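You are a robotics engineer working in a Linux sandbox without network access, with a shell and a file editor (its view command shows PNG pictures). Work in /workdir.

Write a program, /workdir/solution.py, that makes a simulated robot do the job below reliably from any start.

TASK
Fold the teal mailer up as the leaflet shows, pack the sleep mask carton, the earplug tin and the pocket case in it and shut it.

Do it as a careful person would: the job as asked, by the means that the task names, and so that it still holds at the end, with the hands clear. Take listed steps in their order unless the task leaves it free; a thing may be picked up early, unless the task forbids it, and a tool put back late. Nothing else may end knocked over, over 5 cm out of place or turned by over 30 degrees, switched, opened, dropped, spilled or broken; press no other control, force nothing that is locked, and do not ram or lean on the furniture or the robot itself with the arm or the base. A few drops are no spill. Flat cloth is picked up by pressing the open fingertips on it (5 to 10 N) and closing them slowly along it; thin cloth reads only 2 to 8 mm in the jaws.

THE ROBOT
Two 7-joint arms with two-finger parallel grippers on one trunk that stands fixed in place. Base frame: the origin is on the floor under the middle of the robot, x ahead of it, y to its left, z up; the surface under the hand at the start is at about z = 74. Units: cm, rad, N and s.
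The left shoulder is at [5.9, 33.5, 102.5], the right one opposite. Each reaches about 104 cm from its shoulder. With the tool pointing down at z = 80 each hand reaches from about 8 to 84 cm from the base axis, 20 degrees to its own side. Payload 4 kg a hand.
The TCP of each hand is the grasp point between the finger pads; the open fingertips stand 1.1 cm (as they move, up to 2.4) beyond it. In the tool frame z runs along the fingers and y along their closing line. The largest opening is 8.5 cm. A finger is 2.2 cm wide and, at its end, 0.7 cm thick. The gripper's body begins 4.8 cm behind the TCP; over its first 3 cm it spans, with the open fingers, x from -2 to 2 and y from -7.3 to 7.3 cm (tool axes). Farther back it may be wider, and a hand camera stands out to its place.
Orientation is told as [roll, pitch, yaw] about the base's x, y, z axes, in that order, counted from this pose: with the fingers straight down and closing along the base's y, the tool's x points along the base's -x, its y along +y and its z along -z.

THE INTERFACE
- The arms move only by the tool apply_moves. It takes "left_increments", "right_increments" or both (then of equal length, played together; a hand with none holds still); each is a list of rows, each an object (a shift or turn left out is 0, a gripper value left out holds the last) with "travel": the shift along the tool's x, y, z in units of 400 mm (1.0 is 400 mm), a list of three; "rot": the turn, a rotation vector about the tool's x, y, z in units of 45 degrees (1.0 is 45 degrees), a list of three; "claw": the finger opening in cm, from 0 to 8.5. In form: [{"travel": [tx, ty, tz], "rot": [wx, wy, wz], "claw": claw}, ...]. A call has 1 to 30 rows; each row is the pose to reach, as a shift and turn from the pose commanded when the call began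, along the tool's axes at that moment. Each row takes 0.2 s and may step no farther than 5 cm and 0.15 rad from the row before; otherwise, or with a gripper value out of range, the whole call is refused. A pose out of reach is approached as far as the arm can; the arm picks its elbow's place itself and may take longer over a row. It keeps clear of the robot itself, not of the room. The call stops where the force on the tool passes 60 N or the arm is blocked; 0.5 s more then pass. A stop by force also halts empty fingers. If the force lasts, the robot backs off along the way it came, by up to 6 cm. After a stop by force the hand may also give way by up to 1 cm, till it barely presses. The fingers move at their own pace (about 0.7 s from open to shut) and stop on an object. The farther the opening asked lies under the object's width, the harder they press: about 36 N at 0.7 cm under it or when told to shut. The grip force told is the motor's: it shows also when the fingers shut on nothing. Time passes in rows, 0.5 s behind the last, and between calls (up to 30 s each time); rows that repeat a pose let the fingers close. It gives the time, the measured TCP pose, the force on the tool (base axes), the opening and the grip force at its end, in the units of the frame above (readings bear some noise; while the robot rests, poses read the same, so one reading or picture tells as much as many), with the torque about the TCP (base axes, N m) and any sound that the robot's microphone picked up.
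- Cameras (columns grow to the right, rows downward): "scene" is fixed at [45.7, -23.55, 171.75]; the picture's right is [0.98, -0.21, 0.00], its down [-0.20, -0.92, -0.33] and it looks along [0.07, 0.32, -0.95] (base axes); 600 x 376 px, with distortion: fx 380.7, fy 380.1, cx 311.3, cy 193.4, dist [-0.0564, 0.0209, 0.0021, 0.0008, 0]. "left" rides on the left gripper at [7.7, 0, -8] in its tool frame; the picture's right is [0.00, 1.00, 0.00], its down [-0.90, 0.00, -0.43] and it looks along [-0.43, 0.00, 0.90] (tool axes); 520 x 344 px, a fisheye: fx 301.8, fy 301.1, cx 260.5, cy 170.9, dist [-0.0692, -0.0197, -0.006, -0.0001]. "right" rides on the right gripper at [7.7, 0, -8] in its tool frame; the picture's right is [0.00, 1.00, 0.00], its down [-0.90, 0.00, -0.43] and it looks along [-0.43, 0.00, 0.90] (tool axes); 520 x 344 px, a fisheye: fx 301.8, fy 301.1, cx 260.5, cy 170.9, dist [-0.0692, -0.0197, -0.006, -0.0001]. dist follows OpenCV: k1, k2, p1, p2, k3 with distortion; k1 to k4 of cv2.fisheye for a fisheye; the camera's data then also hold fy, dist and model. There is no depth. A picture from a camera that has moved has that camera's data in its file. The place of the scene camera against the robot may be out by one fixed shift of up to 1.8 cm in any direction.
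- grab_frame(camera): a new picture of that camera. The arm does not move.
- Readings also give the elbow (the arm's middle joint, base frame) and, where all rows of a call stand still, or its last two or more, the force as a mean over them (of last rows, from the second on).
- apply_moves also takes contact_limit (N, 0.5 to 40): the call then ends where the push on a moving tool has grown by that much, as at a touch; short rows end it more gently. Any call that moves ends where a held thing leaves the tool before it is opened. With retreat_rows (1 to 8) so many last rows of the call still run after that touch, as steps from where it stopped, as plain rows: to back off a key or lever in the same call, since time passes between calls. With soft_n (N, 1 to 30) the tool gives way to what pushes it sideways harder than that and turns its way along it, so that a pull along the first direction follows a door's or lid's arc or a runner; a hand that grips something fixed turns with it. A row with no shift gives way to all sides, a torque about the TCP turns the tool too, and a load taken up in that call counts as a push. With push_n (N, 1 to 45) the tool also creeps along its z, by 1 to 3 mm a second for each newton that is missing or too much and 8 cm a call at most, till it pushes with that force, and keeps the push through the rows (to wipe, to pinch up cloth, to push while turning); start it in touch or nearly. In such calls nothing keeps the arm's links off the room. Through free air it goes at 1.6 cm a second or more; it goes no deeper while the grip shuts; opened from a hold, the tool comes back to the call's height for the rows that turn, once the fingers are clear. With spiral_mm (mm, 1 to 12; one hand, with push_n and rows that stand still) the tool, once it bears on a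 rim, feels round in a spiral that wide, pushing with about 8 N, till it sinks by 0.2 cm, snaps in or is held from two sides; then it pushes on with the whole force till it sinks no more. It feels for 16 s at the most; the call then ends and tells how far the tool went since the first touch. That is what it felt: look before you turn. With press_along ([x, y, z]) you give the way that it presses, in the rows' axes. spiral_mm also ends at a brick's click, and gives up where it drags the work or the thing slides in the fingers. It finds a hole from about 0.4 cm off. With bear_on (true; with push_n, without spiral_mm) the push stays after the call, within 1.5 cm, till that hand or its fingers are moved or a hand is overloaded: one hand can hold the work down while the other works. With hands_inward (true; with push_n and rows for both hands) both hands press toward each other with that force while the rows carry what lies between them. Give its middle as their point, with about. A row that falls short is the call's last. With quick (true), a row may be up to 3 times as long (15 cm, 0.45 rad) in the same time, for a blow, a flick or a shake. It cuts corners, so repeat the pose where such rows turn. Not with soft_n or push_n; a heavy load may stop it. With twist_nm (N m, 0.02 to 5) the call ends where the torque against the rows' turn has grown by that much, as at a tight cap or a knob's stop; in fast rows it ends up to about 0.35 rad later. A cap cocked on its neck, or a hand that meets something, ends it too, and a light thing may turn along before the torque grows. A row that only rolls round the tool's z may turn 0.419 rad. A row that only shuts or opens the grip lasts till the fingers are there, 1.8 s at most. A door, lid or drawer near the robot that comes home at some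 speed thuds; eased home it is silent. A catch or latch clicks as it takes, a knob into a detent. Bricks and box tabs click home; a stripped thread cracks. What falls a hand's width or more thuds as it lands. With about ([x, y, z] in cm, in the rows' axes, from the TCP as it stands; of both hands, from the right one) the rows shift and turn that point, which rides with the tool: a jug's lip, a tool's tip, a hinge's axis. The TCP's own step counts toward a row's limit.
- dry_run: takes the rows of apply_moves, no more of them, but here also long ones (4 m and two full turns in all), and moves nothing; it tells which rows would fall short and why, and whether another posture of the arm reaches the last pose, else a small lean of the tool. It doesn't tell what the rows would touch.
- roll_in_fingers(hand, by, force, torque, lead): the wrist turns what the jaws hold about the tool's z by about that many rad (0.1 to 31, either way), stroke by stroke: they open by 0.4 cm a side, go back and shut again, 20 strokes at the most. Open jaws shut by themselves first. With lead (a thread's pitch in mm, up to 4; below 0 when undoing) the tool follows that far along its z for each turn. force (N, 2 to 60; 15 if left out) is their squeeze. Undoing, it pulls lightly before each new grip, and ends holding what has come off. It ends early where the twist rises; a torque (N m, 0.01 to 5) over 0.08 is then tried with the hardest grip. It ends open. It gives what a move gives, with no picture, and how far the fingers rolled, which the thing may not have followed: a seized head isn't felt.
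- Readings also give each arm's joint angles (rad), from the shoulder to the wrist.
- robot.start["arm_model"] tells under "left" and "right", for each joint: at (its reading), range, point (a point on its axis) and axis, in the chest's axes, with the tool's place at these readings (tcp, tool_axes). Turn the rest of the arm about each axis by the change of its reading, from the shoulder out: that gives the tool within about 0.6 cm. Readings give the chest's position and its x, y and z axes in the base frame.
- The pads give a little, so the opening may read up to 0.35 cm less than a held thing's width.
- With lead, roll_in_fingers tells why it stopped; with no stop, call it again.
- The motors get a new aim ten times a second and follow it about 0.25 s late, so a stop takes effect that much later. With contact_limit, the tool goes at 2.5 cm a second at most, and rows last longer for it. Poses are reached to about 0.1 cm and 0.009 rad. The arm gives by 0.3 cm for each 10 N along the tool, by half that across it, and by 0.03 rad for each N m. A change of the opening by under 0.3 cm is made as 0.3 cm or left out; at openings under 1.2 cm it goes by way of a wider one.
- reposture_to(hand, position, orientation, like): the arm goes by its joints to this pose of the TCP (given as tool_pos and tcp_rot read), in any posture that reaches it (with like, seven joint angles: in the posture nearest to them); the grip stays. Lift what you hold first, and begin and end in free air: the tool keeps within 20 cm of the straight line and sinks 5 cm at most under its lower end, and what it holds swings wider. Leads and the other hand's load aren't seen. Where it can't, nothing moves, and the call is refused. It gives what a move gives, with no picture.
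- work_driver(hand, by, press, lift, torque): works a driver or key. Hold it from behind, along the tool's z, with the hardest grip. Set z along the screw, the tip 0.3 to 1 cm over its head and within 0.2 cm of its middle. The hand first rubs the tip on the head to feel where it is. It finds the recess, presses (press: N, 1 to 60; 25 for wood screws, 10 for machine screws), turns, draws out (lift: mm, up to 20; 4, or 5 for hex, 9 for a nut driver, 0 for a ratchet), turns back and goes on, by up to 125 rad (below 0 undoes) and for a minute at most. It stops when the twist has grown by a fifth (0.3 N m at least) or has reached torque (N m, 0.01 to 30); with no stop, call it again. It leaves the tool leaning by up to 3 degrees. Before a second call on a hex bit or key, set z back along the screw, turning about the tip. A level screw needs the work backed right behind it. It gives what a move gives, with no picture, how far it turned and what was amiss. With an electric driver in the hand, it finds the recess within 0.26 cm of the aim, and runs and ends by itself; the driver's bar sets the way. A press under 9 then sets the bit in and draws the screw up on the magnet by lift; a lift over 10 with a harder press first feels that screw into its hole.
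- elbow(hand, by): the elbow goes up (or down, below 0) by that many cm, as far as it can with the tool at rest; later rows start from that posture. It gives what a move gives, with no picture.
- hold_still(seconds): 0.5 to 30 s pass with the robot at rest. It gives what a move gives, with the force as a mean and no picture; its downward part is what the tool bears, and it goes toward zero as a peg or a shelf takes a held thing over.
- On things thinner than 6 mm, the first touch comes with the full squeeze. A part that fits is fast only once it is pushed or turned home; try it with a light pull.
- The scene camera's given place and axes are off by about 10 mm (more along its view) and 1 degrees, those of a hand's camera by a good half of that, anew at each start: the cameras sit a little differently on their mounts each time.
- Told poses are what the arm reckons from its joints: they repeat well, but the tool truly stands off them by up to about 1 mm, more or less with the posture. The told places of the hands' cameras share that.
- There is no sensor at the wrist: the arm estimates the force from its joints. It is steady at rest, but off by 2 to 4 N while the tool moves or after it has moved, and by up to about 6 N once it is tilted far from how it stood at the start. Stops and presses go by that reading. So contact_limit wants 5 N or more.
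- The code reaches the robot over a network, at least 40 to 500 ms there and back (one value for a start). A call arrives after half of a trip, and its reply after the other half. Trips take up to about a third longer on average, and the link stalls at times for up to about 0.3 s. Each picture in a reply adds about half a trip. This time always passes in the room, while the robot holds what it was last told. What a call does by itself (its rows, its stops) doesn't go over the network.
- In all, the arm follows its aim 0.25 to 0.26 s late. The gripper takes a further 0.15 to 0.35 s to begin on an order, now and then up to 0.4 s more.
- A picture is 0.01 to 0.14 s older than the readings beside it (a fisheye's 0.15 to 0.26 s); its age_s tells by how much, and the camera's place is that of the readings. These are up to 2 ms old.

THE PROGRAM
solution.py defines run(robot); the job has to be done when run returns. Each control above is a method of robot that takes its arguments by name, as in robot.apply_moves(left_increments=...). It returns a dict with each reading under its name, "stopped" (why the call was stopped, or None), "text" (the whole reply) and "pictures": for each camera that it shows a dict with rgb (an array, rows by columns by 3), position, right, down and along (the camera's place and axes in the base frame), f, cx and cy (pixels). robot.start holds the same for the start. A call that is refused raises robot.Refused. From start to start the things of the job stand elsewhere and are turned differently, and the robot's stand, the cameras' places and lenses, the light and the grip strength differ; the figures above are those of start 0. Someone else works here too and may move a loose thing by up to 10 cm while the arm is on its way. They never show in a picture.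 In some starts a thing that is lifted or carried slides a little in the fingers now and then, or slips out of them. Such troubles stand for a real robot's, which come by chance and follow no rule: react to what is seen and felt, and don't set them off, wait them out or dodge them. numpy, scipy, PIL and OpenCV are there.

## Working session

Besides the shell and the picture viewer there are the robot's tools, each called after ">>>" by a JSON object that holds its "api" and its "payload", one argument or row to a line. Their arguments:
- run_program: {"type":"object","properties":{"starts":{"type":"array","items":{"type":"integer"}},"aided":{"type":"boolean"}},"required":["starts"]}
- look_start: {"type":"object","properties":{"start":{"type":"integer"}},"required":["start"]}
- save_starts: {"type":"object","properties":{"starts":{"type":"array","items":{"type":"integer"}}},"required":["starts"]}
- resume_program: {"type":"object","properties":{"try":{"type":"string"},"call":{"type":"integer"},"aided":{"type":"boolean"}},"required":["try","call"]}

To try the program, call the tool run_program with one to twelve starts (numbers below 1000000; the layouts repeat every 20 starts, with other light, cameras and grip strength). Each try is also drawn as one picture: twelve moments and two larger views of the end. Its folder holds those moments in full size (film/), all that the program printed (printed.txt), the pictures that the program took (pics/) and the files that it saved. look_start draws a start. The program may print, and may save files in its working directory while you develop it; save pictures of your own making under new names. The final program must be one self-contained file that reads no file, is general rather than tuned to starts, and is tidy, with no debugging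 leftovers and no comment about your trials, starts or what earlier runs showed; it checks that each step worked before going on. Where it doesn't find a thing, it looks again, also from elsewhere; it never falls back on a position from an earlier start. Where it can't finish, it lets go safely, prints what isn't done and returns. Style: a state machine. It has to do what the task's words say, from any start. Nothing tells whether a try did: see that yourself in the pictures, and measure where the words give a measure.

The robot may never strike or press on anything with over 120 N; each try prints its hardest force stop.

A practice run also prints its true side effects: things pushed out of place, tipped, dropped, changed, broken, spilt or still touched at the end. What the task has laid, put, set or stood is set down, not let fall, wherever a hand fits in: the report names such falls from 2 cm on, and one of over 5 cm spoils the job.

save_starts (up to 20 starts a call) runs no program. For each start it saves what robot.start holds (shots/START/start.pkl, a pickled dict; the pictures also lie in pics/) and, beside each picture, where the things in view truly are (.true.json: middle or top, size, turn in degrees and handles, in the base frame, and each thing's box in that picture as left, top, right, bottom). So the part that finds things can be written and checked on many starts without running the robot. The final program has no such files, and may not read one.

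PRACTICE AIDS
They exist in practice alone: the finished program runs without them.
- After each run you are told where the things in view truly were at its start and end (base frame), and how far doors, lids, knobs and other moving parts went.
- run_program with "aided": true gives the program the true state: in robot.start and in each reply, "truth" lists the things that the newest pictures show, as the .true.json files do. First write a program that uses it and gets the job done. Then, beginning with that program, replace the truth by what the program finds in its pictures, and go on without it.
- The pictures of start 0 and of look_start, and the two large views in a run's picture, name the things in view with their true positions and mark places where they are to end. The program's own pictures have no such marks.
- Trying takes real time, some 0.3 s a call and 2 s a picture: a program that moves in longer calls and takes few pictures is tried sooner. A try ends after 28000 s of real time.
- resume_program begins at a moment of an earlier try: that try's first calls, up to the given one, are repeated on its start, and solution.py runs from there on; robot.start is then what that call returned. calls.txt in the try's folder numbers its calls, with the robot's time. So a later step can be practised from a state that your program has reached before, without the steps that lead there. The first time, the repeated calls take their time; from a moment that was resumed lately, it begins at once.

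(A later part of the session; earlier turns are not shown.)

>>> {"api": "run_program", "payload": {
  "starts": [106,108,109,110,111,113,115,116,117,119],
  "aided": true
}}

```text
start 106: the program ran to its end; ended at 1052 s after 446 calls; force stops 1, the hardest at 61 N; side effects: none; picture: runs/088_start106/film.png
truly, at the start (base frame, cm): teal mailer middle [41.0, 30.4, 74.1], turned -86.0 degrees; sleep mask carton middle [46.2, -4.3, 75.3], turned -78.0 degrees; teal mailer inside top [41.4, 30.4, 74.3], turned -86.0 degrees; earplug tin middle [38.8, -5.6, 75.3], turned -90.0 degrees; pocket case middle [32.0, -7.1, 75.3], turned -74.0 degrees; order tray middle [39.3, -5.5, 74.5], turned -80.0 degrees; teal mailer right inner wall middle [42.2, 11.5, 74.1], turned to 0.0 degrees (shut 90.0, open 0.0); teal mailer right wall top middle [42.0, 14.9, 74.1], turned to 0.0 degrees (shut 90.0, open 0.0); teal mailer right outer wall middle [41.7, 18.4, 74.1], turned to -0.0 degrees (shut 90.0, open 0.0); teal mailer right back ear middle [50.3, 19.9, 74.1], turned to 0.0 degrees (shut 90.0, open 0.0); teal mailer left back ear middle [48.9, 41.9, 74.1], turned to 0.0 degrees (shut 90.0, open 0.0); teal mailer left wall top middle [40.0, 45.8, 74.1], turned to 0.0 degrees (shut 90.0, open 0.0); teal mailer left outer wall middle [40.2, 42.3, 74.1], turned to -0.0 degrees (shut 90.0, open 0.0); teal mailer left inner wall middle [39.7, 49.2, 74.1], turned to 0.0 degrees (shut 90.0, open 0.0); teal mailer right front ear middle [33.0, 18.8, 74.1], turned to -0.0 degrees (shut 90.0, open 0.0); teal mailer left lid wing middle [57.8, 41.5, 74.1], turned to 0.0 degrees (shut 90.0, open 0.0)
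truly, at the end (base frame, cm): teal mailer middle [44.9, 15.0, 74.1], turned -89.0 degrees; sleep mask carton middle [46.2, -4.3, 75.3], turned -78.0 degrees; teal mailer inside top [45.3, 15.0, 74.3], turned -89.0 degrees; earplug tin middle [38.8, -5.6, 75.3], turned -90.0 degrees; pocket case middle [32.0, -7.1, 75.3], turned -74.0 degrees; teal mailer left lid wing middle [49.7, 25.1, 86.0], turned to -1.1 degrees (shut 90.0, open 0.0); teal mailer left inner wall middle [44.6, 33.9, 74.6], turned to 0.2 degrees (shut 90.0, open 0.0); teal mailer left wall top middle [44.6, 30.4, 74.4], turned to 0.6 degrees (shut 90.0, open 0.0); teal mailer left outer wall middle [44.7, 27.0, 74.3], turned to 2.2 degrees (shut 90.0, open 0.0); teal mailer left front ear middle [41.6, 23.3, 77.2], turned to 91.5 degrees (shut 90.0, open 0.0); teal mailer tuck flap middle [49.0, 15.0, 94.1], turned to -0.1 degrees (shut 90.0, open 0.0); teal mailer left back ear middle [47.8, 23.5, 77.1], turned to 90.6 degrees (shut 90.0, open 0.0); teal mailer lid middle [49.9, 15.0, 85.9], turned to 4.8 degrees (shut 90.0, open 0.0); teal mailer front wall middle [39.2, 14.9, 77.3], turned to 90.0 degrees (shut 90.0, open 0.0); order tray middle [39.3, -5.5, 74.5], turned -80.0 degrees; teal mailer back wall middle [50.5, 15.0, 77.3], turned to 91.0 degrees (shut 90.0, open 0.0)
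truly, parts that move: teal mailer right inner wall turns from 90 (shut) to 0 (open) degrees: 0 at the start, 0 to 104.8 on the way, 95.3 at the end; teal mailer right wall top turns from 90 (shut) to 0 (open) degrees: 0 at the start, 0 to 98.7 on the way, 84 at the end; teal mailer right outer wall turns from 90 (shut) to 0 (open) degrees: -0 at the start, -2.6 to 90.7 on the way, 89.6 at the end; teal mailer right back ear turns from 90 (shut) to 0 (open) degrees: 0 at the start, -19.5 to 151.1 on the way, 89.5 at the end; teal mailer left back ear turns from 90 (shut) to 0 (open) degrees: 0 at the start, -19.5 to 156.2 on the way, 90.6 at the end; teal mailer left wall top turns from 90 (shut) to 0 (open) degrees: 0 at the start, -0.5 to 1.3 on the way, 0.6 at the end; teal mailer left outer wall turns from 90 (shut) to 0 (open) degrees: -0 at the start, -0 to 16.4 on the way, 2.2 at the end; teal mailer left inner wall turns from 90 (shut) to 0 (open) degrees: 0 at the start, 0 to 0.5 on the way, 0.2 at the end
roll_side: the tabs do not click home
roll_side: the tabs do not click home
roll_side: the tabs do not click home
roll_side: the tabs do not click home
roll_side: stopped in row 2 (right hand): the force on the tool passed its limit at 61 N (the readings are from after the stop); the commanded pose is now the measured one
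Not done: roll_side, roll_side, pack, pack, pack, fold_wing, fold_wing, shut_lid

start 108: the program ran to its end; ended at 913 s after 396 calls; force stops 0; side effects: none; picture: runs/088_start108/film.png
truly, at the start (base frame, cm): teal mailer middle [37.2, 19.8, 74.1], turned -117.0 degrees; sleep mask carton middle [41.5, -17.2, 75.3], turned 111.0 degrees; teal mailer inside top [37.6, 19.6, 74.3], turned -117.0 degrees; earplug tin middle [48.6, -14.8, 75.3], turned 99.0 degrees; pocket case middle [55.1, -12.1, 75.3], turned 115.0 degrees; order tray middle [48.1, -14.9, 74.5], turned 109.0 degrees; teal mailer left back ear middle [49.9, 25.8, 74.1], turned to 0.0 degrees (shut 90.0, open 0.0); teal mailer back wall middle [45.1, 15.9, 74.1], turned to -0.0 degrees (shut 90.0, open 0.0); teal mailer left lid wing middle [57.3, 21.0, 74.1], turned to 0.0 degrees (shut 90.0, open 0.0); teal mailer lid middle [52.8, 12.0, 74.1], turned to -0.0 degrees (shut 90.0, open 0.0); teal mailer left outer wall middle [42.6, 30.6, 74.1], turned to -0.0 degrees (shut 90.0, open 0.0); teal mailer tuck flap middle [60.2, 8.3, 74.1], turned to -0.0 degrees (shut 90.0, open 0.0); teal mailer left wall top middle [44.1, 33.7, 74.1], turned to 0.0 degrees (shut 90.0, open 0.0); teal mailer right lid wing middle [48.4, 3.0, 74.1], turned to 0.0 degrees (shut 90.0, open 0.0); teal mailer right back ear middle [40.0, 6.1, 74.1], turned to 0.0 degrees (shut 90.0, open 0.0); teal mailer left inner wall middle [45.7, 36.7, 74.1], turned to 0.0 degrees (shut 90.0, open 0.0)
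truly, at the end (base frame, cm): order tray middle [48.1, -14.9, 74.5], turned 109.0 degrees; teal mailer left wall top middle [44.9, 18.7, 80.4], turned to 93.0 degrees (shut 90.0, open 0.0); teal mailer left outer wall middle [44.9, 19.0, 77.3], turned to 89.6 degrees (shut 90.0, open 0.0); teal mailer left lid wing middle [45.0, 17.9, 77.9], turned to 89.0 degrees (shut 90.0, open 0.0); teal mailer left inner wall middle [44.9, 18.3, 77.3], turned to 86.3 degrees (shut 90.0, open 0.0)
truly, parts that move: teal mailer left back ear turns from 90 (shut) to 0 (open) degrees: 0 at the start, -18.8 to 154.8 on the way, 89.5 at the end; teal mailer back wall turns from 90 (shut) to 0 (open) degrees: -0 at the start, -0.1 to 147.3 on the way, 90.9 at the end; teal mailer left lid wing turns from 90 (shut) to 0 (open) degrees: 0 at the start, 0 to 170.3 on the way, 89 at the end; teal mailer lid turns from 90 (shut) to 0 (open) degrees: -0 at the start, -1.3 to 91.5 on the way, 91.5 at the end; teal mailer left outer wall turns from 90 (shut) to 0 (open) degrees: -0 at the start, -0 to 90.4 on the way, 89.6 at the end; teal mailer tuck flap turns from 90 (shut) to 0 (open) degrees: -0 at the start, -1.2 to 111 on the way, 88.1 at the end; teal mailer left wall top turns from 90 (shut) to 0 (open) degrees: 0 at the start, -0.5 to 99.5 on the way, 93 at the end; teal mailer right lid wing turns from 90 (shut) to 0 (open) degrees: 0 at the start, -2.9 to 169.8 on the way, 89 at the end
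The mailer is folded, packed and shut.

start 109: the program ran to its end; ended at 1024 s after 411 calls; force stops 0; side effects: none; picture: runs/088_start109/film.png
truly, at the start (base frame, cm): teal mailer middle [40.2, 24.1, 74.1], turned -117.0 degrees; sleep mask carton middle [48.5, -7.1, 75.3], turned -11.0 degrees; teal mailer inside top [40.6, 23.9, 74.3], turned -117.0 degrees; earplug tin middle [46.8, -14.4, 75.3], turned -23.0 degrees; pocket case middle [45.6, -21.3, 75.3], turned -7.0 degrees; order tray middle [46.9, -13.9, 74.5], turned -13.0 degrees; teal mailer left wall top middle [47.2, 37.9, 74.1], turned to 0.0 degrees (shut 90.0, open 0.0); teal mailer left back ear middle [52.9, 30.0, 74.1], turned to 0.0 degrees (shut 90.0, open 0.0); teal mailer left outer wall middle [45.6, 34.8, 74.1], turned to -0.0 degrees (shut 90.0, open 0.0); teal mailer left inner wall middle [48.8, 41.0, 74.1], turned to 0.0 degrees (shut 90.0, open 0.0); teal mailer left lid wing middle [60.4, 25.2, 74.1], turned to 0.0 degrees (shut 90.0, open 0.0); teal mailer left front ear middle [37.5, 37.8, 74.1], turned to -0.0 degrees (shut 90.0, open 0.0); teal mailer back wall middle [48.1, 20.1, 74.1], turned to -0.0 degrees (shut 90.0, open 0.0); teal mailer lid middle [55.8, 16.2, 74.1], turned to -0.0 degrees (shut 90.0, open 0.0); teal mailer front wall middle [32.4, 28.1, 74.1], turned to 0.0 degrees (shut 90.0, open 0.0); teal mailer right lid wing middle [51.3, 7.3, 74.1], turned to 0.0 degrees (shut 90.0, open 0.0)
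truly, at the end (base frame, cm): order tray middle [46.9, -13.9, 74.5], turned -13.0 degrees; teal mailer left wall top middle [45.1, 18.4, 80.4], turned to 92.8 degrees (shut 90.0, open 0.0); teal mailer left outer wall middle [45.1, 18.7, 77.3], turned to 89.6 degrees (shut 90.0, open 0.0); teal mailer left lid wing middle [45.2, 17.6, 77.9], turned to 89.0 degrees (shut 90.0, open 0.0); teal mailer left inner wall middle [45.1, 18.0, 77.3], turned to 86.5 degrees (shut 90.0, open 0.0); teal mailer right wall top middle [45.3, 1.4, 80.4], turned to 92.4 degrees (shut 90.0, open 0.0)
truly, parts that move: teal mailer left wall top turns from 90 (shut) to 0 (open) degrees: 0 at the start, -0.4 to 99.4 on the way, 92.8 at the end; teal mailer left back ear turns from 90 (shut) to 0 (open) degrees: 0 at the start, -17.4 to 155 on the way, 89.5 at the end; teal mailer left outer wall turns from 90 (shut) to 0 (open) degrees: -0 at the start, -0 to 90.4 on the way, 89.6 at the end; teal mailer left inner wall turns from 90 (shut) to 0 (open) degrees: 0 at the start, 0 to 109.9 on the way, 86.5 at the end; teal mailer left lid wing turns from 90 (shut) to 0 (open) degrees: 0 at the start, 0 to 168.7 on the way, 89 at the end; teal mailer left front ear turns from 90 (shut) to 0 (open) degrees: -0 at the start, -62.5 to 153.6 on the way, 89.5 at the end; teal mailer back wall turns from 90 (shut) to 0 (open) degrees: -0 at the start, -0.1 to 146.5 on the way, 90.9 at the end; teal mailer lid turns from 90 (shut) to 0 (open) degrees: -0 at the start, -1.2 to 91.5 on the way, 91.5 at the end
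The mailer is folded, packed and shut.

start 110: the program ran to its end; ended at 990 s after 419 calls; force stops 0; side effects: none; picture: runs/088_start110/film.png
truly, at the start (base frame, cm): teal mailer middle [51.6, 23.6, 74.1], turned -55.0 degrees; sleep mask carton middle [54.4, -8.8, 75.3], turned -114.0 degrees; teal mailer inside top [52.0, 23.9, 74.3], turned -55.0 degrees; earplug tin middle [47.6, -5.6, 75.3], turned -126.0 degrees; pocket case middle [41.1, -2.9, 75.3], turned -110.0 degrees; order tray middle [48.0, -5.8, 74.5], turned -116.0 degrees; teal mailer left back ear middle [52.4, 37.6, 74.1], turned to 0.0 degrees (shut 90.0, open 0.0); teal mailer left outer wall middle [44.7, 33.5, 74.1], turned to -0.0 degrees (shut 90.0, open 0.0); teal mailer left wall top middle [42.7, 36.3, 74.1], turned to 0.0 degrees (shut 90.0, open 0.0); teal mailer left inner wall middle [40.8, 39.1, 74.1], turned to 0.0 degrees (shut 90.0, open 0.0); teal mailer left lid wing middle [60.2, 41.9, 74.1], turned to 0.0 degrees (shut 90.0, open 0.0); teal mailer back wall middle [58.9, 28.7, 74.1], turned to -0.0 degrees (shut 90.0, open 0.0); teal mailer left front ear middle [38.2, 27.7, 74.1], turned to -0.0 degrees (shut 90.0, open 0.0); teal mailer lid middle [65.9, 33.6, 74.1], turned to -0.0 degrees (shut 90.0, open 0.0); teal mailer right front ear middle [50.8, 9.6, 74.1], turned to -0.0 degrees (shut 90.0, open 0.0); teal mailer front wall middle [44.4, 18.6, 74.1], turned to 0.0 degrees (shut 90.0, open 0.0)
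truly, at the end (base frame, cm): teal mailer left wall top middle [46.7, 23.3, 80.4], turned to 93.2 degrees (shut 90.0, open 0.0); teal mailer left outer wall middle [46.7, 23.6, 77.3], turned to 89.6 degrees (shut 90.0, open 0.0); teal mailer left lid wing middle [46.8, 22.5, 77.9], turned to 89.0 degrees (shut 90.0, open 0.0); teal mailer left inner wall middle [46.7, 22.9, 77.3], turned to 86.2 degrees (shut 90.0, open 0.0); teal mailer lid middle [46.8, 14.8, 80.2], turned to 91.5 degrees (shut 90.0, open 0.0); order tray middle [48.0, -5.8, 74.5], turned -116.0 degrees; teal mailer front wall middle [41.1, 14.8, 77.3], turned to 89.7 degrees (shut 90.0, open 0.0); teal mailer tuck flap middle [41.4, 14.8, 77.2], turned to 88.1 degrees (shut 90.0, open 0.0); teal mailer back wall middle [52.3, 14.8, 77.3], turned to 90.7 degrees (shut 90.0, open 0.0)
truly, parts that move: teal mailer left back ear turns from 90 (shut) to 0 (open) degrees: 0 at the start, -16.6 to 154 on the way, 89.5 at the end; teal mailer left outer wall turns from 90 (shut) to 0 (open) degrees: -0 at the start, -0 to 90.4 on the way, 89.6 at the end; teal mailer left wall top turns from 90 (shut) to 0 (open) degrees: 0 at the start, -0.4 to 99.4 on the way, 93.2 at the end; teal mailer left inner wall turns from 90 (shut) to 0 (open) degrees: 0 at the start, 0 to 109.6 on the way, 86.2 at the end; teal mailer left lid wing turns from 90 (shut) to 0 (open) degrees: 0 at the start, 0 to 171.4 on the way, 89 at the end; teal mailer back wall turns from 90 (shut) to 0 (open) degrees: -0 at the start, -0 to 146.1 on the way, 90.7 at the end; teal mailer left front ear turns from 90 (shut) to 0 (open) degrees: -0 at the start, -47.2 to 154.3 on the way, 89.6 at the end; teal mailer lid turns from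 90 (shut) to 0 (open) degrees: -0 at the start, -1.2 to 91.5 on the way, 91.5 at the end
The mailer is folded, packed and shut.

start 111: the program ran to its end; ended at 922 s after 387 calls; force stops 0; side effects: none; picture: runs/088_start111/film.png
truly, at the start (base frame, cm): teal mailer middle [48.5, 13.9, 74.1], turned -94.0 degrees; sleep mask carton middle [53.1, -23.7, 75.3], turned 148.0 degrees; teal mailer inside top [48.9, 13.8, 74.3], turned -94.0 degrees; earplug tin middle [57.2, -17.5, 75.3], turned 136.0 degrees; pocket case middle [60.8, -11.5, 75.3], turned 152.0 degrees; order tray middle [57.0, -17.9, 74.5], turned 146.0 degrees; teal mailer front wall middle [39.7, 14.5, 74.1], turned to 0.0 degrees (shut 90.0, open 0.0); teal mailer left front ear middle [40.6, 25.5, 74.1], turned to -0.0 degrees (shut 90.0, open 0.0); teal mailer left outer wall middle [49.4, 25.8, 74.1], turned to -0.0 degrees (shut 90.0, open 0.0); teal mailer right front ear middle [39.0, 3.5, 74.1], turned to -0.0 degrees (shut 90.0, open 0.0); teal mailer right inner wall middle [47.1, -5.0, 74.1], turned to 0.0 degrees (shut 90.0, open 0.0); teal mailer back wall middle [57.3, 13.2, 74.1], turned to -0.0 degrees (shut 90.0, open 0.0); teal mailer right outer wall middle [47.6, 1.9, 74.1], turned to -0.0 degrees (shut 90.0, open 0.0); teal mailer left wall top middle [49.6, 29.3, 74.1], turned to 0.0 degrees (shut 90.0, open 0.0); teal mailer left back ear middle [57.9, 24.2, 74.1], turned to 0.0 degrees (shut 90.0, open 0.0); teal mailer right wall top middle [47.3, -1.6, 74.1], turned to 0.0 degrees (shut 90.0, open 0.0)
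truly, at the end (base frame, cm): order tray middle [57.0, -17.9, 74.5], turned 146.0 degrees; teal mailer left wall top middle [46.5, 18.3, 80.4], turned to 93.2 degrees (shut 90.0, open 0.0); teal mailer left outer wall middle [46.5, 18.6, 77.3], turned to 89.6 degrees (shut 90.0, open 0.0); teal mailer left lid wing middle [46.7, 17.5, 77.9], turned to 89.0 degrees (shut 90.0, open 0.0); teal mailer left inner wall middle [46.5, 17.9, 77.3], turned to 86.1 degrees (shut 90.0, open 0.0)
truly, parts that move: teal mailer front wall turns from 90 (shut) to 0 (open) degrees: 0 at the start, 0 to 154.4 on the way, 89.6 at the end; teal mailer left front ear turns from 90 (shut) to 0 (open) degrees: -0 at the start, -56.8 to 158.4 on the way, 89.5 at the end; teal mailer left outer wall turns from 90 (shut) to 0 (open) degrees: -0 at the start, -0 to 90.4 on the way, 89.6 at the end; teal mailer right front ear turns from 90 (shut) to 0 (open) degrees: -0 at the start, -56.8 to 171.4 on the way, 89.7 at the end; teal mailer right inner wall turns from 90 (shut) to 0 (open) degrees: 0 at the start, 0 to 109.4 on the way, 86.6 at the end; teal mailer back wall turns from 90 (shut) to 0 (open) degrees: -0 at the start, -0 to 146.7 on the way, 90.7 at the end; teal mailer right outer wall turns from 90 (shut) to 0 (open) degrees: -0 at the start, -2.7 to 90.7 on the way, 89.6 at the end; teal mailer left wall top turns from 90 (shut) to 0 (open) degrees: 0 at the start, -0.4 to 99.3 on the way, 93.2 at the end
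The mailer is folded, packed and shut.

start 113: the program ran to its end; ended at 1046 s after 410 calls; force stops 0; side effects: none; picture: runs/088_start113/film.png
truly, at the start (base frame, cm): teal mailer middle [44.3, 32.7, 74.1], turned -88.0 degrees; sleep mask carton middle [38.2, -14.4, 75.3], turned 110.0 degrees; teal mailer inside top [44.7, 32.7, 74.3], turned -88.0 degrees; earplug tin middle [45.4, -12.2, 75.3], turned 98.0 degrees; pocket case middle [51.9, -9.6, 75.3], turned 114.0 degrees; teal mailer back wall middle [53.1, 33.1, 74.1], turned to -0.0 degrees (shut 90.0, open 0.0); teal mailer left back ear middle [52.5, 44.1, 74.1], turned to 0.0 degrees (shut 90.0, open 0.0); teal mailer lid middle [61.7, 33.4, 74.1], turned to -0.0 degrees (shut 90.0, open 0.0); teal mailer left lid wing middle [61.4, 43.4, 74.1], turned to 0.0 degrees (shut 90.0, open 0.0); teal mailer left outer wall middle [43.8, 44.7, 74.1], turned to -0.0 degrees (shut 90.0, open 0.0); teal mailer left wall top middle [43.7, 48.2, 74.1], turned to 0.0 degrees (shut 90.0, open 0.0); order tray middle [44.9, -12.3, 74.5], turned 108.0 degrees; teal mailer tuck flap middle [70.0, 33.7, 74.1], turned to -0.0 degrees (shut 90.0, open 0.0); teal mailer right back ear middle [53.4, 22.1, 74.1], turned to 0.0 degrees (shut 90.0, open 0.0); teal mailer right lid wing middle [62.1, 23.4, 74.1], turned to 0.0 degrees (shut 90.0, open 0.0); teal mailer left inner wall middle [43.6, 51.6, 74.1], turned to 0.0 degrees (shut 90.0, open 0.0)
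truly, at the end (base frame, cm): order tray middle [44.9, -12.3, 74.5], turned 108.0 degrees; teal mailer left wall top middle [45.0, 18.4, 80.4], turned to 94.3 degrees (shut 90.0, open 0.0); teal mailer left outer wall middle [45.0, 18.7, 77.3], turned to 89.6 degrees (shut 90.0, open 0.0); teal mailer left lid wing middle [45.1, 17.6, 77.9], turned to 88.7 degrees (shut 90.0, open 0.0); teal mailer left inner wall middle [45.0, 18.0, 77.3], turned to 85.3 degrees (shut 90.0, open 0.0); teal mailer right wall top middle [45.1, 1.3, 80.4], turned to 93.6 degrees (shut 90.0, open 0.0)
truly, parts that move: teal mailer back wall turns from 90 (shut) to 0 (open) degrees: -0 at the start, -0 to 147 on the way, 90.7 at the end; teal mailer left back ear turns from 90 (shut) to 0 (open) degrees: 0 at the start, -18.2 to 154 on the way, 89.5 at the end; teal mailer lid turns from 90 (shut) to 0 (open) degrees: -0 at the start, -1.3 to 91.5 on the way, 91.5 at the end; teal mailer left lid wing turns from 90 (shut) to 0 (open) degrees: 0 at the start, 0 to 166 on the way, 88.7 at the end; teal mailer left outer wall turns from 90 (shut) to 0 (open) degrees: -0 at the start, -0 to 90.4 on the way, 89.6 at the end; teal mailer left wall top turns from 90 (shut) to 0 (open) degrees: 0 at the start, -0.5 to 99.4 on the way, 94.3 at the end; teal mailer tuck flap turns from 90 (shut) to 0 (open) degrees: -0 at the start, -1.9 to 111.6 on the way, 88.1 at the end; teal mailer right back ear turns from 90 (shut) to 0 (open) degrees: 0 at the start, -18.3 to 151.7 on the way, 89.5 at the end
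The mailer is folded, packed and shut.

start 115: the program ran to its end; ended at 977 s after 415 calls; force stops 0; side effects: none; picture: runs/088_start115/film.png
truly, at the start (base frame, cm): teal mailer middle [38.7, 20.5, 74.1], turned -118.0 degrees; sleep mask carton middle [65.1, -4.3, 75.3], turned -62.0 degrees; teal mailer inside top [39.1, 20.3, 74.3], turned -118.0 degrees; earplug tin middle [58.4, -7.5, 75.3], turned -74.0 degrees; pocket case middle [52.3, -10.9, 75.3], turned -58.0 degrees; teal mailer left back ear middle [51.5, 26.2, 74.1], turned to 0.0 degrees (shut 90.0, open 0.0); teal mailer left outer wall middle [44.3, 31.1, 74.1], turned to -0.0 degrees (shut 90.0, open 0.0); teal mailer back wall middle [46.5, 16.4, 74.1], turned to -0.0 degrees (shut 90.0, open 0.0); teal mailer left wall top middle [45.9, 34.2, 74.1], turned to 0.0 degrees (shut 90.0, open 0.0); teal mailer left lid wing middle [58.9, 21.2, 74.1], turned to 0.0 degrees (shut 90.0, open 0.0); teal mailer left inner wall middle [47.5, 37.2, 74.1], turned to 0.0 degrees (shut 90.0, open 0.0); teal mailer lid middle [54.2, 12.4, 74.1], turned to -0.0 degrees (shut 90.0, open 0.0); teal mailer left front ear middle [36.2, 34.2, 74.1], turned to -0.0 degrees (shut 90.0, open 0.0); teal mailer front wall middle [31.0, 24.6, 74.1], turned to 0.0 degrees (shut 90.0, open 0.0); teal mailer right back ear middle [41.3, 6.7, 74.1], turned to 0.0 degrees (shut 90.0, open 0.0); teal mailer tuck flap middle [61.5, 8.5, 74.1], turned to -0.0 degrees (shut 90.0, open 0.0)
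truly, at the end (base frame, cm): teal mailer left wall top middle [45.5, 18.5, 80.4], turned to 93.0 degrees (shut 90.0, open 0.0); teal mailer left outer wall middle [45.5, 18.8, 77.3], turned to 89.6 degrees (shut 90.0, open 0.0); teal mailer left lid wing middle [45.6, 17.7, 77.9], turned to 89.0 degrees (shut 90.0, open 0.0); teal mailer left inner wall middle [45.5, 18.1, 77.3], turned to 86.3 degrees (shut 90.0, open 0.0); order tray middle [58.8, -7.3, 74.5], turned -64.0 degrees; teal mailer right wall top middle [45.5, 1.4, 80.4], turned to 93.5 degrees (shut 90.0, open 0.0)
truly, parts that move: teal mailer left back ear turns from 90 (shut) to 0 (open) degrees: 0 at the start, -18.5 to 154 on the way, 89.5 at the end; teal mailer left outer wall turns from 90 (shut) to 0 (open) degrees: -0 at the start, -0 to 90.4 on the way, 89.6 at the end; teal mailer back wall turns from 90 (shut) to 0 (open) degrees: -0 at the start, -0.1 to 147.1 on the way, 91 at the end; teal mailer left wall top turns from 90 (shut) to 0 (open) degrees: 0 at the start, -0.5 to 99.4 on the way, 93 at the end; teal mailer left lid wing turns from 90 (shut) to 0 (open) degrees: 0 at the start, 0 to 168.8 on the way, 89 at the end; teal mailer left inner wall turns from 90 (shut) to 0 (open) degrees: 0 at the start, 0 to 109.5 on the way, 86.3 at the end; teal mailer lid turns from 90 (shut) to 0 (open) degrees: -0 at the start, -1.3 to 91.3 on the way, 91.3 at the end; teal mailer left front ear turns from 90 (shut) to 0 (open) degrees: -0 at the start, -63.4 to 153.5 on the way, 89.5 at the end
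The mailer is folded, packed and shut.

start 116: the program ran to its end; ended at 946 s after 397 calls; force stops 0; side effects: none; picture: runs/088_start116/film.png
truly, at the start (base frame, cm): teal mailer middle [39.5, 10.4, 74.1], turned -46.0 degrees; sleep mask carton middle [45.2, -20.4, 75.3], turned -115.0 degrees; teal mailer inside top [39.8, 10.7, 74.3], turned -46.0 degrees; earplug tin middle [38.5, -17.0, 75.3], turned -127.0 degrees; pocket case middle [32.1, -14.1, 75.3], turned -111.0 degrees; order tray middle [39.0, -17.2, 74.5], turned -117.0 degrees; teal mailer lid middle [52.1, 22.5, 74.1], turned to -0.0 degrees (shut 90.0, open 0.0); teal mailer back wall middle [45.9, 16.5, 74.1], turned to -0.0 degrees (shut 90.0, open 0.0); teal mailer right inner wall middle [52.6, -3.2, 74.1], turned to 0.0 degrees (shut 90.0, open 0.0); teal mailer right lid wing middle [59.1, 15.3, 74.1], turned to 0.0 degrees (shut 90.0, open 0.0); teal mailer right front ear middle [40.9, -3.5, 74.1], turned to -0.0 degrees (shut 90.0, open 0.0); teal mailer right wall top middle [50.3, -0.7, 74.1], turned to 0.0 degrees (shut 90.0, open 0.0); teal mailer tuck flap middle [58.1, 28.2, 74.1], turned to -0.0 degrees (shut 90.0, open 0.0); teal mailer left lid wing middle [45.2, 29.8, 74.1], turned to 0.0 degrees (shut 90.0, open 0.0); teal mailer right back ear middle [53.4, 8.5, 74.1], turned to 0.0 degrees (shut 90.0, open 0.0); teal mailer left back ear middle [38.2, 24.4, 74.1], turned to 0.0 degrees (shut 90.0, open 0.0)
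truly, at the end (base frame, cm): order tray middle [38.9, -17.2, 74.5], turned -117.0 degrees; teal mailer left wall top middle [45.1, 18.3, 80.4], turned to 94.7 degrees (shut 90.0, open 0.0); teal mailer left outer wall middle [45.1, 18.6, 77.3], turned to 89.6 degrees (shut 90.0, open 0.0); teal mailer left lid wing middle [45.2, 17.5, 77.9], turned to 89.0 degrees (shut 90.0, open 0.0); teal mailer left inner wall middle [45.1, 17.9, 77.3], turned to 84.7 degrees (shut 90.0, open 0.0); teal mailer right wall top middle [45.3, 1.2, 80.4], turned to 92.7 degrees (shut 90.0, open 0.0)
truly, parts that move: teal mailer lid turns from 90 (shut) to 0 (open) degrees: -0 at the start, -1.2 to 91.4 on the way, 91.4 at the end; teal mailer back wall turns from 90 (shut) to 0 (open) degrees: -0 at the start, -0 to 147.2 on the way, 91 at the end; teal mailer right inner wall turns from 90 (shut) to 0 (open) degrees: 0 at the start, 0 to 109.4 on the way, 86.7 at the end; teal mailer right lid wing turns from 90 (shut) to 0 (open) degrees: 0 at the start, -2.9 to 162.6 on the way, 89 at the end; teal mailer right front ear turns from 90 (shut) to 0 (open) degrees: -0 at the start, -59.8 to 167.3 on the way, 89.5 at the end; teal mailer right wall top turns from 90 (shut) to 0 (open) degrees: 0 at the start, 0 to 98.8 on the way, 92.7 at the end; teal mailer tuck flap turns from 90 (shut) to 0 (open) degrees: -0 at the start, -0.6 to 113.9 on the way, 88.2 at the end; teal mailer left lid wing turns from 90 (shut) to 0 (open) degrees: 0 at the start, 0 to 166.4 on the way, 89 at the end
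The mailer is folded, packed and shut.

start 117: the program ran to its end; ended at 972 s after 417 calls; force stops 0; side effects: none; picture: runs/088_start117/film.png
truly, at the start (base frame, cm): teal mailer middle [44.0, 22.2, 74.1], turned -112.0 degrees; sleep mask carton middle [45.9, -11.6, 75.3], turned 106.0 degrees; teal mailer inside top [44.4, 22.0, 74.3], turned -112.0 degrees; earplug tin middle [53.2, -9.8, 75.3], turned 94.0 degrees; pocket case middle [59.9, -7.7, 75.3], turned 110.0 degrees; teal mailer left outer wall middle [48.4, 33.3, 74.1], turned to -0.0 degrees (shut 90.0, open 0.0); teal mailer left wall top middle [49.7, 36.5, 74.1], turned to 0.0 degrees (shut 90.0, open 0.0); teal mailer left inner wall middle [51.0, 39.7, 74.1], turned to 0.0 degrees (shut 90.0, open 0.0); teal mailer left front ear middle [40.0, 35.6, 74.1], turned to -0.0 degrees (shut 90.0, open 0.0); teal mailer left back ear middle [56.1, 29.2, 74.1], turned to 0.0 degrees (shut 90.0, open 0.0); teal mailer front wall middle [35.8, 25.4, 74.1], turned to 0.0 degrees (shut 90.0, open 0.0); teal mailer back wall middle [52.2, 18.9, 74.1], turned to -0.0 degrees (shut 90.0, open 0.0); teal mailer left lid wing middle [63.9, 25.0, 74.1], turned to 0.0 degrees (shut 90.0, open 0.0); teal mailer lid middle [60.2, 15.7, 74.1], turned to -0.0 degrees (shut 90.0, open 0.0); order tray middle [52.7, -9.9, 74.5], turned 104.0 degrees; teal mailer right outer wall middle [39.5, 11.0, 74.1], turned to -0.0 degrees (shut 90.0, open 0.0)
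truly, at the end (base frame, cm): teal mailer left wall top middle [45.1, 18.3, 80.4], turned to 94.5 degrees (shut 90.0, open 0.0); teal mailer left outer wall middle [45.1, 18.6, 77.3], turned to 89.6 degrees (shut 90.0, open 0.0); teal mailer left lid wing middle [45.3, 17.5, 77.9], turned to 88.8 degrees (shut 90.0, open 0.0); order tray middle [52.7, -9.9, 74.5], turned 104.0 degrees; teal mailer left inner wall middle [45.1, 17.9, 77.3], turned to 85.0 degrees (shut 90.0, open 0.0); teal mailer right wall top middle [45.2, 1.3, 80.4], turned to 92.6 degrees (shut 90.0, open 0.0)
truly, parts that move: teal mailer left outer wall turns from 90 (shut) to 0 (open) degrees: -0 at the start, -0 to 90.4 on the way, 89.6 at the end; teal mailer left wall top turns from 90 (shut) to 0 (open) degrees: 0 at the start, -0.5 to 99.4 on the way, 94.5 at the end; teal mailer left inner wall turns from 90 (shut) to 0 (open) degrees: 0 at the start, 0 to 104.3 on the way, 85 at the end; teal mailer left front ear turns from 90 (shut) to 0 (open) degrees: -0 at the start, -57.7 to 153.1 on the way, 89.5 at the end; teal mailer left back ear turns from 90 (shut) to 0 (open) degrees: 0 at the start, -17.7 to 153.5 on the way, 89.5 at the end; teal mailer front wall turns from 90 (shut) to 0 (open) degrees: 0 at the start, 0 to 154.6 on the way, 89.9 at the end; teal mailer back wall turns from 90 (shut) to 0 (open) degrees: -0 at the start, -0 to 146.8 on the way, 90.6 at the end; teal mailer left lid wing turns from 90 (shut) to 0 (open) degrees: 0 at the start, 0 to 165.3 on the way, 88.8 at the end
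The mailer is folded, packed and shut.

start 119: the program ran to its end; ended at 448 s after 182 calls; force stops 1, the hardest at 60 N; side effects: none; picture: runs/088_start119/film.png
truly, at the start (base frame, cm): teal mailer middle [42.0, 17.9, 74.1], turned -117.0 degrees; sleep mask carton middle [52.5, -22.4, 75.3], turned -110.0 degrees; teal mailer inside top [42.4, 17.7, 74.3], turned -117.0 degrees; earplug tin middle [45.5, -19.6, 75.3], turned -122.0 degrees; pocket case middle [38.9, -17.4, 75.3], turned -106.0 degrees; teal mailer back wall middle [49.9, 14.0, 74.1], turned to -0.0 degrees (shut 90.0, open 0.0); teal mailer left back ear middle [54.7, 23.8, 74.1], turned to 0.0 degrees (shut 90.0, open 0.0); teal mailer lid middle [57.6, 10.1, 74.1], turned to -0.0 degrees (shut 90.0, open 0.0); teal mailer left lid wing middle [62.1, 19.0, 74.1], turned to 0.0 degrees (shut 90.0, open 0.0); teal mailer left outer wall middle [47.4, 28.6, 74.1], turned to -0.0 degrees (shut 90.0, open 0.0); teal mailer left wall top middle [49.0, 31.7, 74.1], turned to 0.0 degrees (shut 90.0, open 0.0); teal mailer right back ear middle [44.8, 4.2, 74.1], turned to 0.0 degrees (shut 90.0, open 0.0); teal mailer right lid wing middle [53.1, 1.1, 74.1], turned to 0.0 degrees (shut 90.0, open 0.0); order tray middle [46.0, -19.8, 74.5], turned -112.0 degrees; teal mailer left inner wall middle [50.5, 34.8, 74.1], turned to 0.0 degrees (shut 90.0, open 0.0); teal mailer tuck flap middle [65.0, 6.3, 74.1], turned to -0.0 degrees (shut 90.0, open 0.0)
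truly, at the end (base frame, cm): teal mailer middle [28.4, 18.7, 76.2], turned -118.0 degrees; sleep mask carton middle [52.5, -22.4, 75.3], turned -110.0 degrees; teal mailer inside top [28.8, 18.5, 76.2], turned -118.0 degrees; earplug tin middle [45.5, -19.6, 75.3], turned -122.0 degrees; pocket case middle [38.9, -17.4, 75.3], turned -106.0 degrees; teal mailer left inner wall middle [37.4, 35.3, 76.3], turned to 0.5 degrees (shut 90.0, open 0.0); teal mailer left front ear middle [28.7, 30.7, 81.4], turned to -24.7 degrees (shut 90.0, open 0.0); teal mailer left wall top middle [35.8, 32.3, 76.2], turned to 0.6 degrees (shut 90.0, open 0.0); order tray middle [46.0, -19.8, 74.5], turned -112.0 degrees; teal mailer left outer wall middle [34.1, 29.2, 76.2], turned to 0.0 degrees (shut 90.0, open 0.0); teal mailer left back ear middle [40.9, 24.4, 74.2], turned to 0.1 degrees (shut 90.0, open 0.0); teal mailer front wall middle [24.5, 20.8, 81.2], turned to 85.4 degrees (shut 90.0, open 0.0); teal mailer left lid wing middle [48.2, 19.4, 74.2], turned to 0.0 degrees (shut 90.0, open 0.0)
truly, parts that move: teal mailer back wall turns from 90 (shut) to 0 (open) degrees: -0 at the start, -0 to 59.1 on the way, 20.9 at the end; teal mailer left back ear turns from 90 (shut) to 0 (open) degrees: 0 at the start, -1.4 to 0.1 on the way, 0.1 at the end; teal mailer lid turns from 90 (shut) to 0 (open) degrees: -0 at the start, -0.5 to 3.4 on the way, -0.5 at the end; teal mailer left lid wing turns from 90 (shut) to 0 (open) degrees: 0 at the start, 0 to 0.1 on the way, 0 at the end; teal mailer left outer wall turns from 90 (shut) to 0 (open) degrees: -0 at the start, -0 to 6 on the way, 0 at the end; teal mailer left wall top turns from 90 (shut) to 0 (open) degrees: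 0 at the start, 0 to 0.8 on the way, 0.6 at the end; teal mailer right back ear turns from 90 (shut) to 0 (open) degrees: 0 at the start, -12.5 to 18.5 on the way, 7.4 at the end; teal mailer right lid wing turns from 90 (shut) to 0 (open) degrees: 0 at the start, 0 to 12.9 on the way, 1.2 at the end
raise_back_wall: stopped in row 9 (left hand): the force on the tool passed its limit at 60 N (the readings are from after the stop); the commanded pose is now the measured one
raise_back_wall: out of reach
raise_back_wall: out of reach
raise_back_wall: out of reach
raise_back_wall: out of reach
Not done: raise_back_wall, crease_back_wall, fold_ears, fold_ears, roll_side, roll_side, pack, pack, pack, fold_wing, fold_wing, shut_lid
```

```bash
cd /workdir && dev/sum 088
```

```text
088_start106 ['446 end 1051.6']
    TROUBLE 226 the tabs do not click home ['roll_side:1254', 'lock_side:1226'] |l[2.8 8.6 3.2] F[0. 1. 4.] o0.29 |r[-0.  -8.5  0.8] F[-1.  1.  2.] o0.91
    241 look [44.8 26.7  1.7] err [-0.2  0.1 -0.3] sup 0.77 rs 100/79 ro 89/90 ri 85/100
    247 look [44.7 14.   0. ] err [-0.2  0.1  0. ] sup 0.68 BA 80/83 ri 85/100 rs 100/79
    TROUBLE 286 the tabs do not click home ['roll_side:1254', 'lock_side:1226'] |l[2.8 8.7 3.2] F[3. 2. 5.] o0.29 |r[ 0.  -8.5  0.7] F[-2. -1.  2.] o0.96
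    301 look [44.6 13.8  1.8] err [-0.2  0.  -0.2] sup 0.75 rs 87/82 ro 90/90 ri 42/97
    307 look [44.8 13.9 -0.2] err [-0.3 -0.  -0.2] sup 0.66 BA 87/89 ri 42/97
    TROUBLE 346 the tabs do not click home ['roll_side:1254', 'lock_side:1226'] |l[2.8 8.6 3.3] F[2. 0. 5.] o0.29 |r[-0.1 -8.5  0.7] F[-3.  0. -1.] o0.96
    361 look [44.9 13.9  2.3] err [-0.2  0.  -0.7] sup 0.74 rs 35/83 ro 89/90 ri 76/96
    367 look [45.  13.9 -0.2] err [-0.1  0.  -0.2] sup 0.68 BA 88/89 ri 76/96 rs 35/83
    TROUBLE 406 the tabs do not click home ['roll_side:1254', 'lock_side:1226'] |l[2.8 8.6 3.2] F[2. 1. 4.] o0.29 |r[-0.2 -8.5  0.6] F[-3.  1. -1.] o0.96
    421 look [44.8 14.   1.9] err [-0.2  0.1 -0.1] sup 0.73 rs 45/84 ro 88/90 ri 88/95
    427 look [44.9 13.9 -0.4] err [ 0.  -0.  -0.4] sup 0.67 BA 88/90 rs 45/84
    ! 440 ['stops so far: 1, the hardest at 61 N', 'stopped in row 2 (right hand): the force on the tool passed its limit at 61 N (the readings are from after the stop); the commanded pose is now the measured one']
    TROUBLE 440 stopped in row 2 (right hand): the force on the tool passed its limit at 61 N (the readings are from after the stop); the commanded pose is now the measured one ['roll_side:1254', 'lock_side:1213', 'move:213', 'play:20
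088_start108 ['396 end 912.7']
    233 look [45.  10.  -0.7] err [-0.2 -0.1 -0.7] sup 0.54 BA 89/88
088_start109 ['411 end 1024.1']
    230 look [45.  10.3 -0.3] err [-0.   0.2 -0.3] sup 0.57 BA 89/89
088_start110 ['419 end 989.6']
088_start111 ['387 end 922.0']
088_start113 ['410 end 1046.2']
    110 look [36.3 17.8  0. ] err [-0.  0.  0.] sup 0.85 rbe 0/9
088_start115 ['415 end 977.2']
088_start116 ['397 end 945.4']
    237 look [44.7 10.2 -0.1] err [-0.3  0.2 -0.1] sup 0.57 BA 89/89
088_start117 ['417 end 971.5']
    232 look [44.6 10.1  0.2] err [-0.2  0.1  0.2] sup 0.57 BA 89/89
088_start119 ['182 end 447.5']
    ! 103 ['stops so far: 1, the hardest at 60 N', 'stopped in row 9 (left hand): the force on the tool passed its limit at 60 N (the readings are from after the stop); the commanded pose is now the measured one']
    TROUBLE 103 stopped in row 9 (left hand): the force on the tool passed its limit at 60 N (the readings are from after the stop); the commanded pose is now the measured one ['raise_back_wall:1152', 'move:213', 'play:209'] |l[-0.1  
    119 look [ 30.1  15.4 -28.4] err [-0.3  0.3 -0.4] sup 0.61 FR 113/89 BA -0/25
    ! 122 ['right hand out of reach, approached as far as the arm can: row 3 (row 3: joint 4 at its end (1 is at the shoulder); short by 1.3 cm and 0.07 rad)', 'stops so far: 1, the hardest at 60 N']
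    TROUBLE 122 out of reach ['raise_back_wall:1140', 'move:213', 'play:209'] |l[-5.8  3.2  3.3] F[-0.  0. -1.] o0.29 |r[ 10.5 -13.1  20.8] F[1. 1. 0.] o0.00
    137 look [ 29.5  16.3 -28.2] err [-0.2  0.3 -0.2] sup 0.62 FR 106/80
    ! 140 ['right hand out of reach, approached as far as the arm can: row 2 (row 2: joint 4 at its end (1 is at the shoulder); short by 0.9 cm and 0.052 rad)', 'stops so far: 1, the hardest at 60 N']
    TROUBLE 140 out of reach ['raise_back_wall:1140', 'move:213', 'play:209'] |l[-5.8  3.4  3.1] F[0. 0. 1.] o0.29 |r[  5.5 -15.3  21.5] F[ 1. -1. -0.] o0.00
    155 look [ 29.   16.9 -28. ] err [-0.2  0.2  0. ] sup 0.60 FR 104/80
    ! 158 ['right hand out of reach, approached as far as the arm can: row 2 (row 2: joint 4 at its end (1 is at the shoulder); short by 1.0 cm and 0.052 rad)', 'stops so far: 1, the hardest at 60 N']
    TROUBLE 158 out of reach ['raise_back_wall:1140', 'move:213', 'play:209'] |l[-5.7  3.3  3.1] F[ 1.  2. -0.] o0.29 |r[  5.4 -15.3  21.5] F[ 2.  0. -0.] o0.00
    173 look [ 28.8  17.5 -28.1] err [-0.1  0.3 -0.1] sup 0.58 FR 98/78
    ! 176 ['right hand out of reach, approached as far as the arm can: row 2 (row 2: joint 4 at its end (1 is at the shoulder); short by 1.0 cm and 0.052 rad)', 'stops so far: 1, the hardest at 60 N']
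    TROUBLE 176 out of reach ['raise_back_wall:1140', 'move:213', 'play:209'] |l[-5.7  3.4  3. ] F[ 1.  2. -1.] o0.29 |r[  5.2 -15.4  21.3] F[ 1. -0. -1.] o0.00
```

View /workdir/runs/088_start119/film.png

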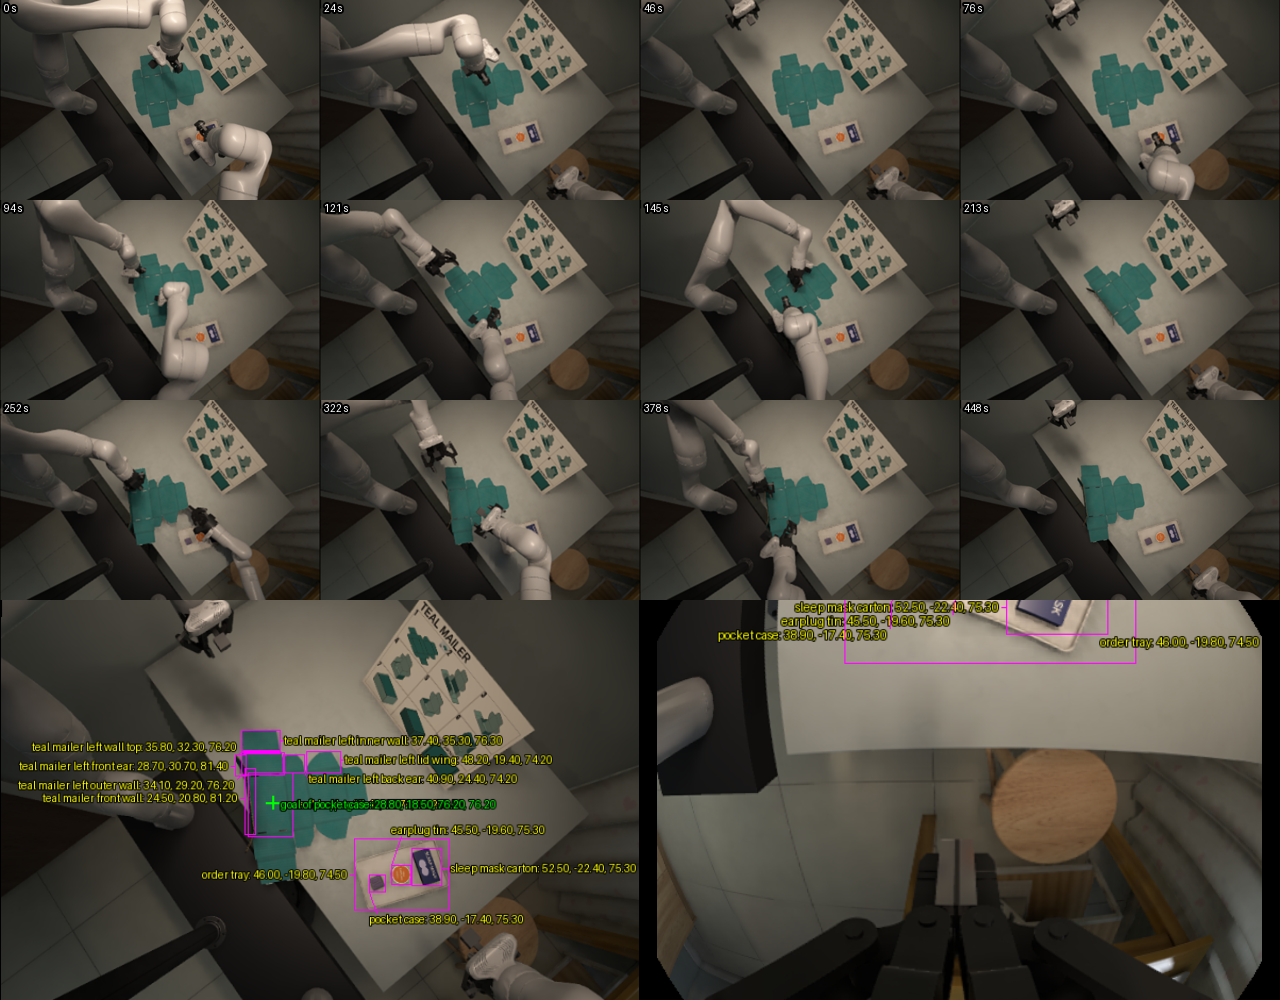

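```bash
cd /workdir && sed -n 1,200p runs/088_start119/log.txt | cut -c1-400 | head -30; ls runs/088_start119; ls runs/088_start119/film; sed -n 92,112p runs/088_start119/calls.txt | cut -c1-250
```

```text
0 == survey () try0 t=0
21 == find_tray () try0 t=42
  31 locate carton(52.6,-22.4) e[ 0.1 -0.   0.2 -0.1] tin(45.5,-19.6) e[ 0.  -0.   7.3  0. ] case(38.9,-17.3) e[ 0.   0.1 -0.9 -0.1] [77. 79. 75.]
  38 locate carton(52.6,-22.4) e[ 0.1 -0.  -0.4 -0.2] tin(45.6,-19.6) e[ 0.1 -0.  -0.7 -0.1] case(38.9,-17.3) e[ 0.   0.1 -0.8 -0.2] [73. 79. 76.]
39 == square_up () try0 t=78
  45 look [ 42.   18.  -26.8] err [0.  0.1 0.2] sup 0.92 
  53 look [39.  15.4 -7.3] err [ 0.1  0.1 -0.3] sup 0.95 
  61 look [37.8 14.5 -1.1] err [ 0.   0.2 -0.1] sup 0.93 
62 == raise_front_wall () try0 t=123
  71 look [37.7 14.3 -1.1] err [ 0.   0.  -0.1] sup 0.76 
  87 look [37.3 14.4 -0.7] err [-0.1  0.2  0.3] sup 0.97 lfe -27/-30 rfe -28/-30 FR 91/92
88 == raise_back_wall () try0 t=210
   ! 103 ['stops so far: 1, the hardest at 60 N', 'stopped in row 9 (left hand): the force on the tool passed its limit at 60 N (the readings are from after the stop); the commanded pose is now the measured one']
  TROUBLE 103 stopped in row 9 (left hand): the force on the tool passed its limit at 60 N (the readings are from after the stop); the commanded pose is now the measured one ['raise_back_wall:1152', 'move:213', 'play:209'] |l[-0.1  1.   0.7] F[-2.  1.  3.] o0.00 |r[10.  -5.   8.4] F[ 4. -1. -2.] o0.00
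110 == raise_back_wall () try1 t=266
  119 look [ 30.1  15.4 -28.4] err [-0.3  0.3 -0.4] sup 0.61 FR 113/89 BA -0/25
   ! 122 ['right hand out of reach, approached as far as the arm can: row 3 (row 3: joint 4 at its end (1 is at the shoulder); short by 1.3 cm and 0.07 rad)', 'stops so far: 1, the hardest at 60 N']
  TROUBLE 122 out of reach ['raise_back_wall:1140', 'move:213', 'play:209'] |l[-5.8  3.2  3.3] F[-0.  0. -1.] o0.29 |r[ 10.5 -13.1  20.8] F[1. 1. 0.] o0.00
128 == raise_back_wall () try2 t=310
  137 look [ 29.5  16.3 -28.2] err [-0.2  0.3 -0.2] sup 0.62 FR 106/80
   ! 140 ['right hand out of reach, approached as far as the arm can: row 2 (row 2: joint 4 at its end (1 is at the shoulder); short by 0.9 cm and 0.052 rad)', 'stops so far: 1, the hardest at 60 N']
  TROUBLE 140 out of reach ['raise_back_wall:1140', 'move:213', 'play:209'] |l[-5.8  3.4  3.1] F[0. 0. 1.] o0.29 |r[  5.5 -15.3  21.5] F[ 1. -1. -0.] o0.00
146 == raise_back_wall () try3 t=355
  155 look [ 29.   16.9 -28. ] err [-0.2  0.2  0. ] sup 0.60 FR 104/80
   ! 158 ['right hand out of reach, approached as far as the arm can: row 2 (row 2: joint 4 at its end (1 is at the shoulder); short by 1.0 cm and 0.052 rad)', 'stops so far: 1, the hardest at 60 N']
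  TROUBLE 158 out of reach ['raise_back_wall:1140', 'move:213', 'play:209'] |l[-5.7  3.3  3.1] F[ 1.  2. -0.] o0.29 |r[  5.4 -15.3  21.5] F[ 2.  0. -0.] o0.00
164 == raise_back_wall () try4 t=400
  173 look [ 28.8  17.5 -28.1] err [-0.1  0.3 -0.1] sup 0.58 FR 98/78
   ! 176 ['right hand out of reach, approached as far as the arm can: row 2 (row 2: joint 4 at its end (1 is at the shoulder); short by 1.0 cm and 0.052 rad)', 'stops so far: 1, the hardest at 60 N']
  TROUBLE 176 out of reach ['raise_back_wall:1140', 'move:213', 'play:209'] |l[-5.7  3.4  3. ] F[ 1.  2. -1.] o0.29 |r[  5.2 -15.4  21.3] F[ 1. -0. -1.] o0.00
calls.txt
ckpt0000.pkl
ckpt0021.pkl
ckpt0039.pkl
ckpt0062.pkl
ckpt0088.pkl
ckpt0110.pkl
ckpt0128.pkl
ckpt0146.pkl
ckpt0164.pkl
film
film.png
joints.txt
log.txt
look0045.pkl
look0053.pkl
look0061.pkl
look0071.pkl
look0087.pkl
look0119.pkl
look0137.pkl
look0155.pkl
look0173.pkl
pics
printed.txt
solution.py
00_0s.png
01_24s.png
02_46s.png
03_76s.png
04_94s.png
05_121s.png
06_145s.png
07_213s.png
08_252s.png
09_322s.png
10_378s.png
11_448s.png
92 222.4 s apply_moves
93 223.6 s apply_moves
94 225.8 s apply_moves
95 229.5 s apply_moves
96 231.9 s apply_moves
97 234.3 s apply_moves
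98 237.4 s apply_moves
99 238.8 s apply_moves
100 240.2 s apply_moves
101 242.0 s apply_moves
102 243.8 s apply_moves
103 246.4 s apply_moves
104 247.4 s apply_moves
105 249.3 s apply_moves
106 250.3 s apply_moves
107 252.2 s apply_moves
108 259.1 s apply_moves
109 260.5 s apply_moves
110 265.9 s apply_moves
111 267.1 s apply_moves
112 268.2 s reposture_to
```

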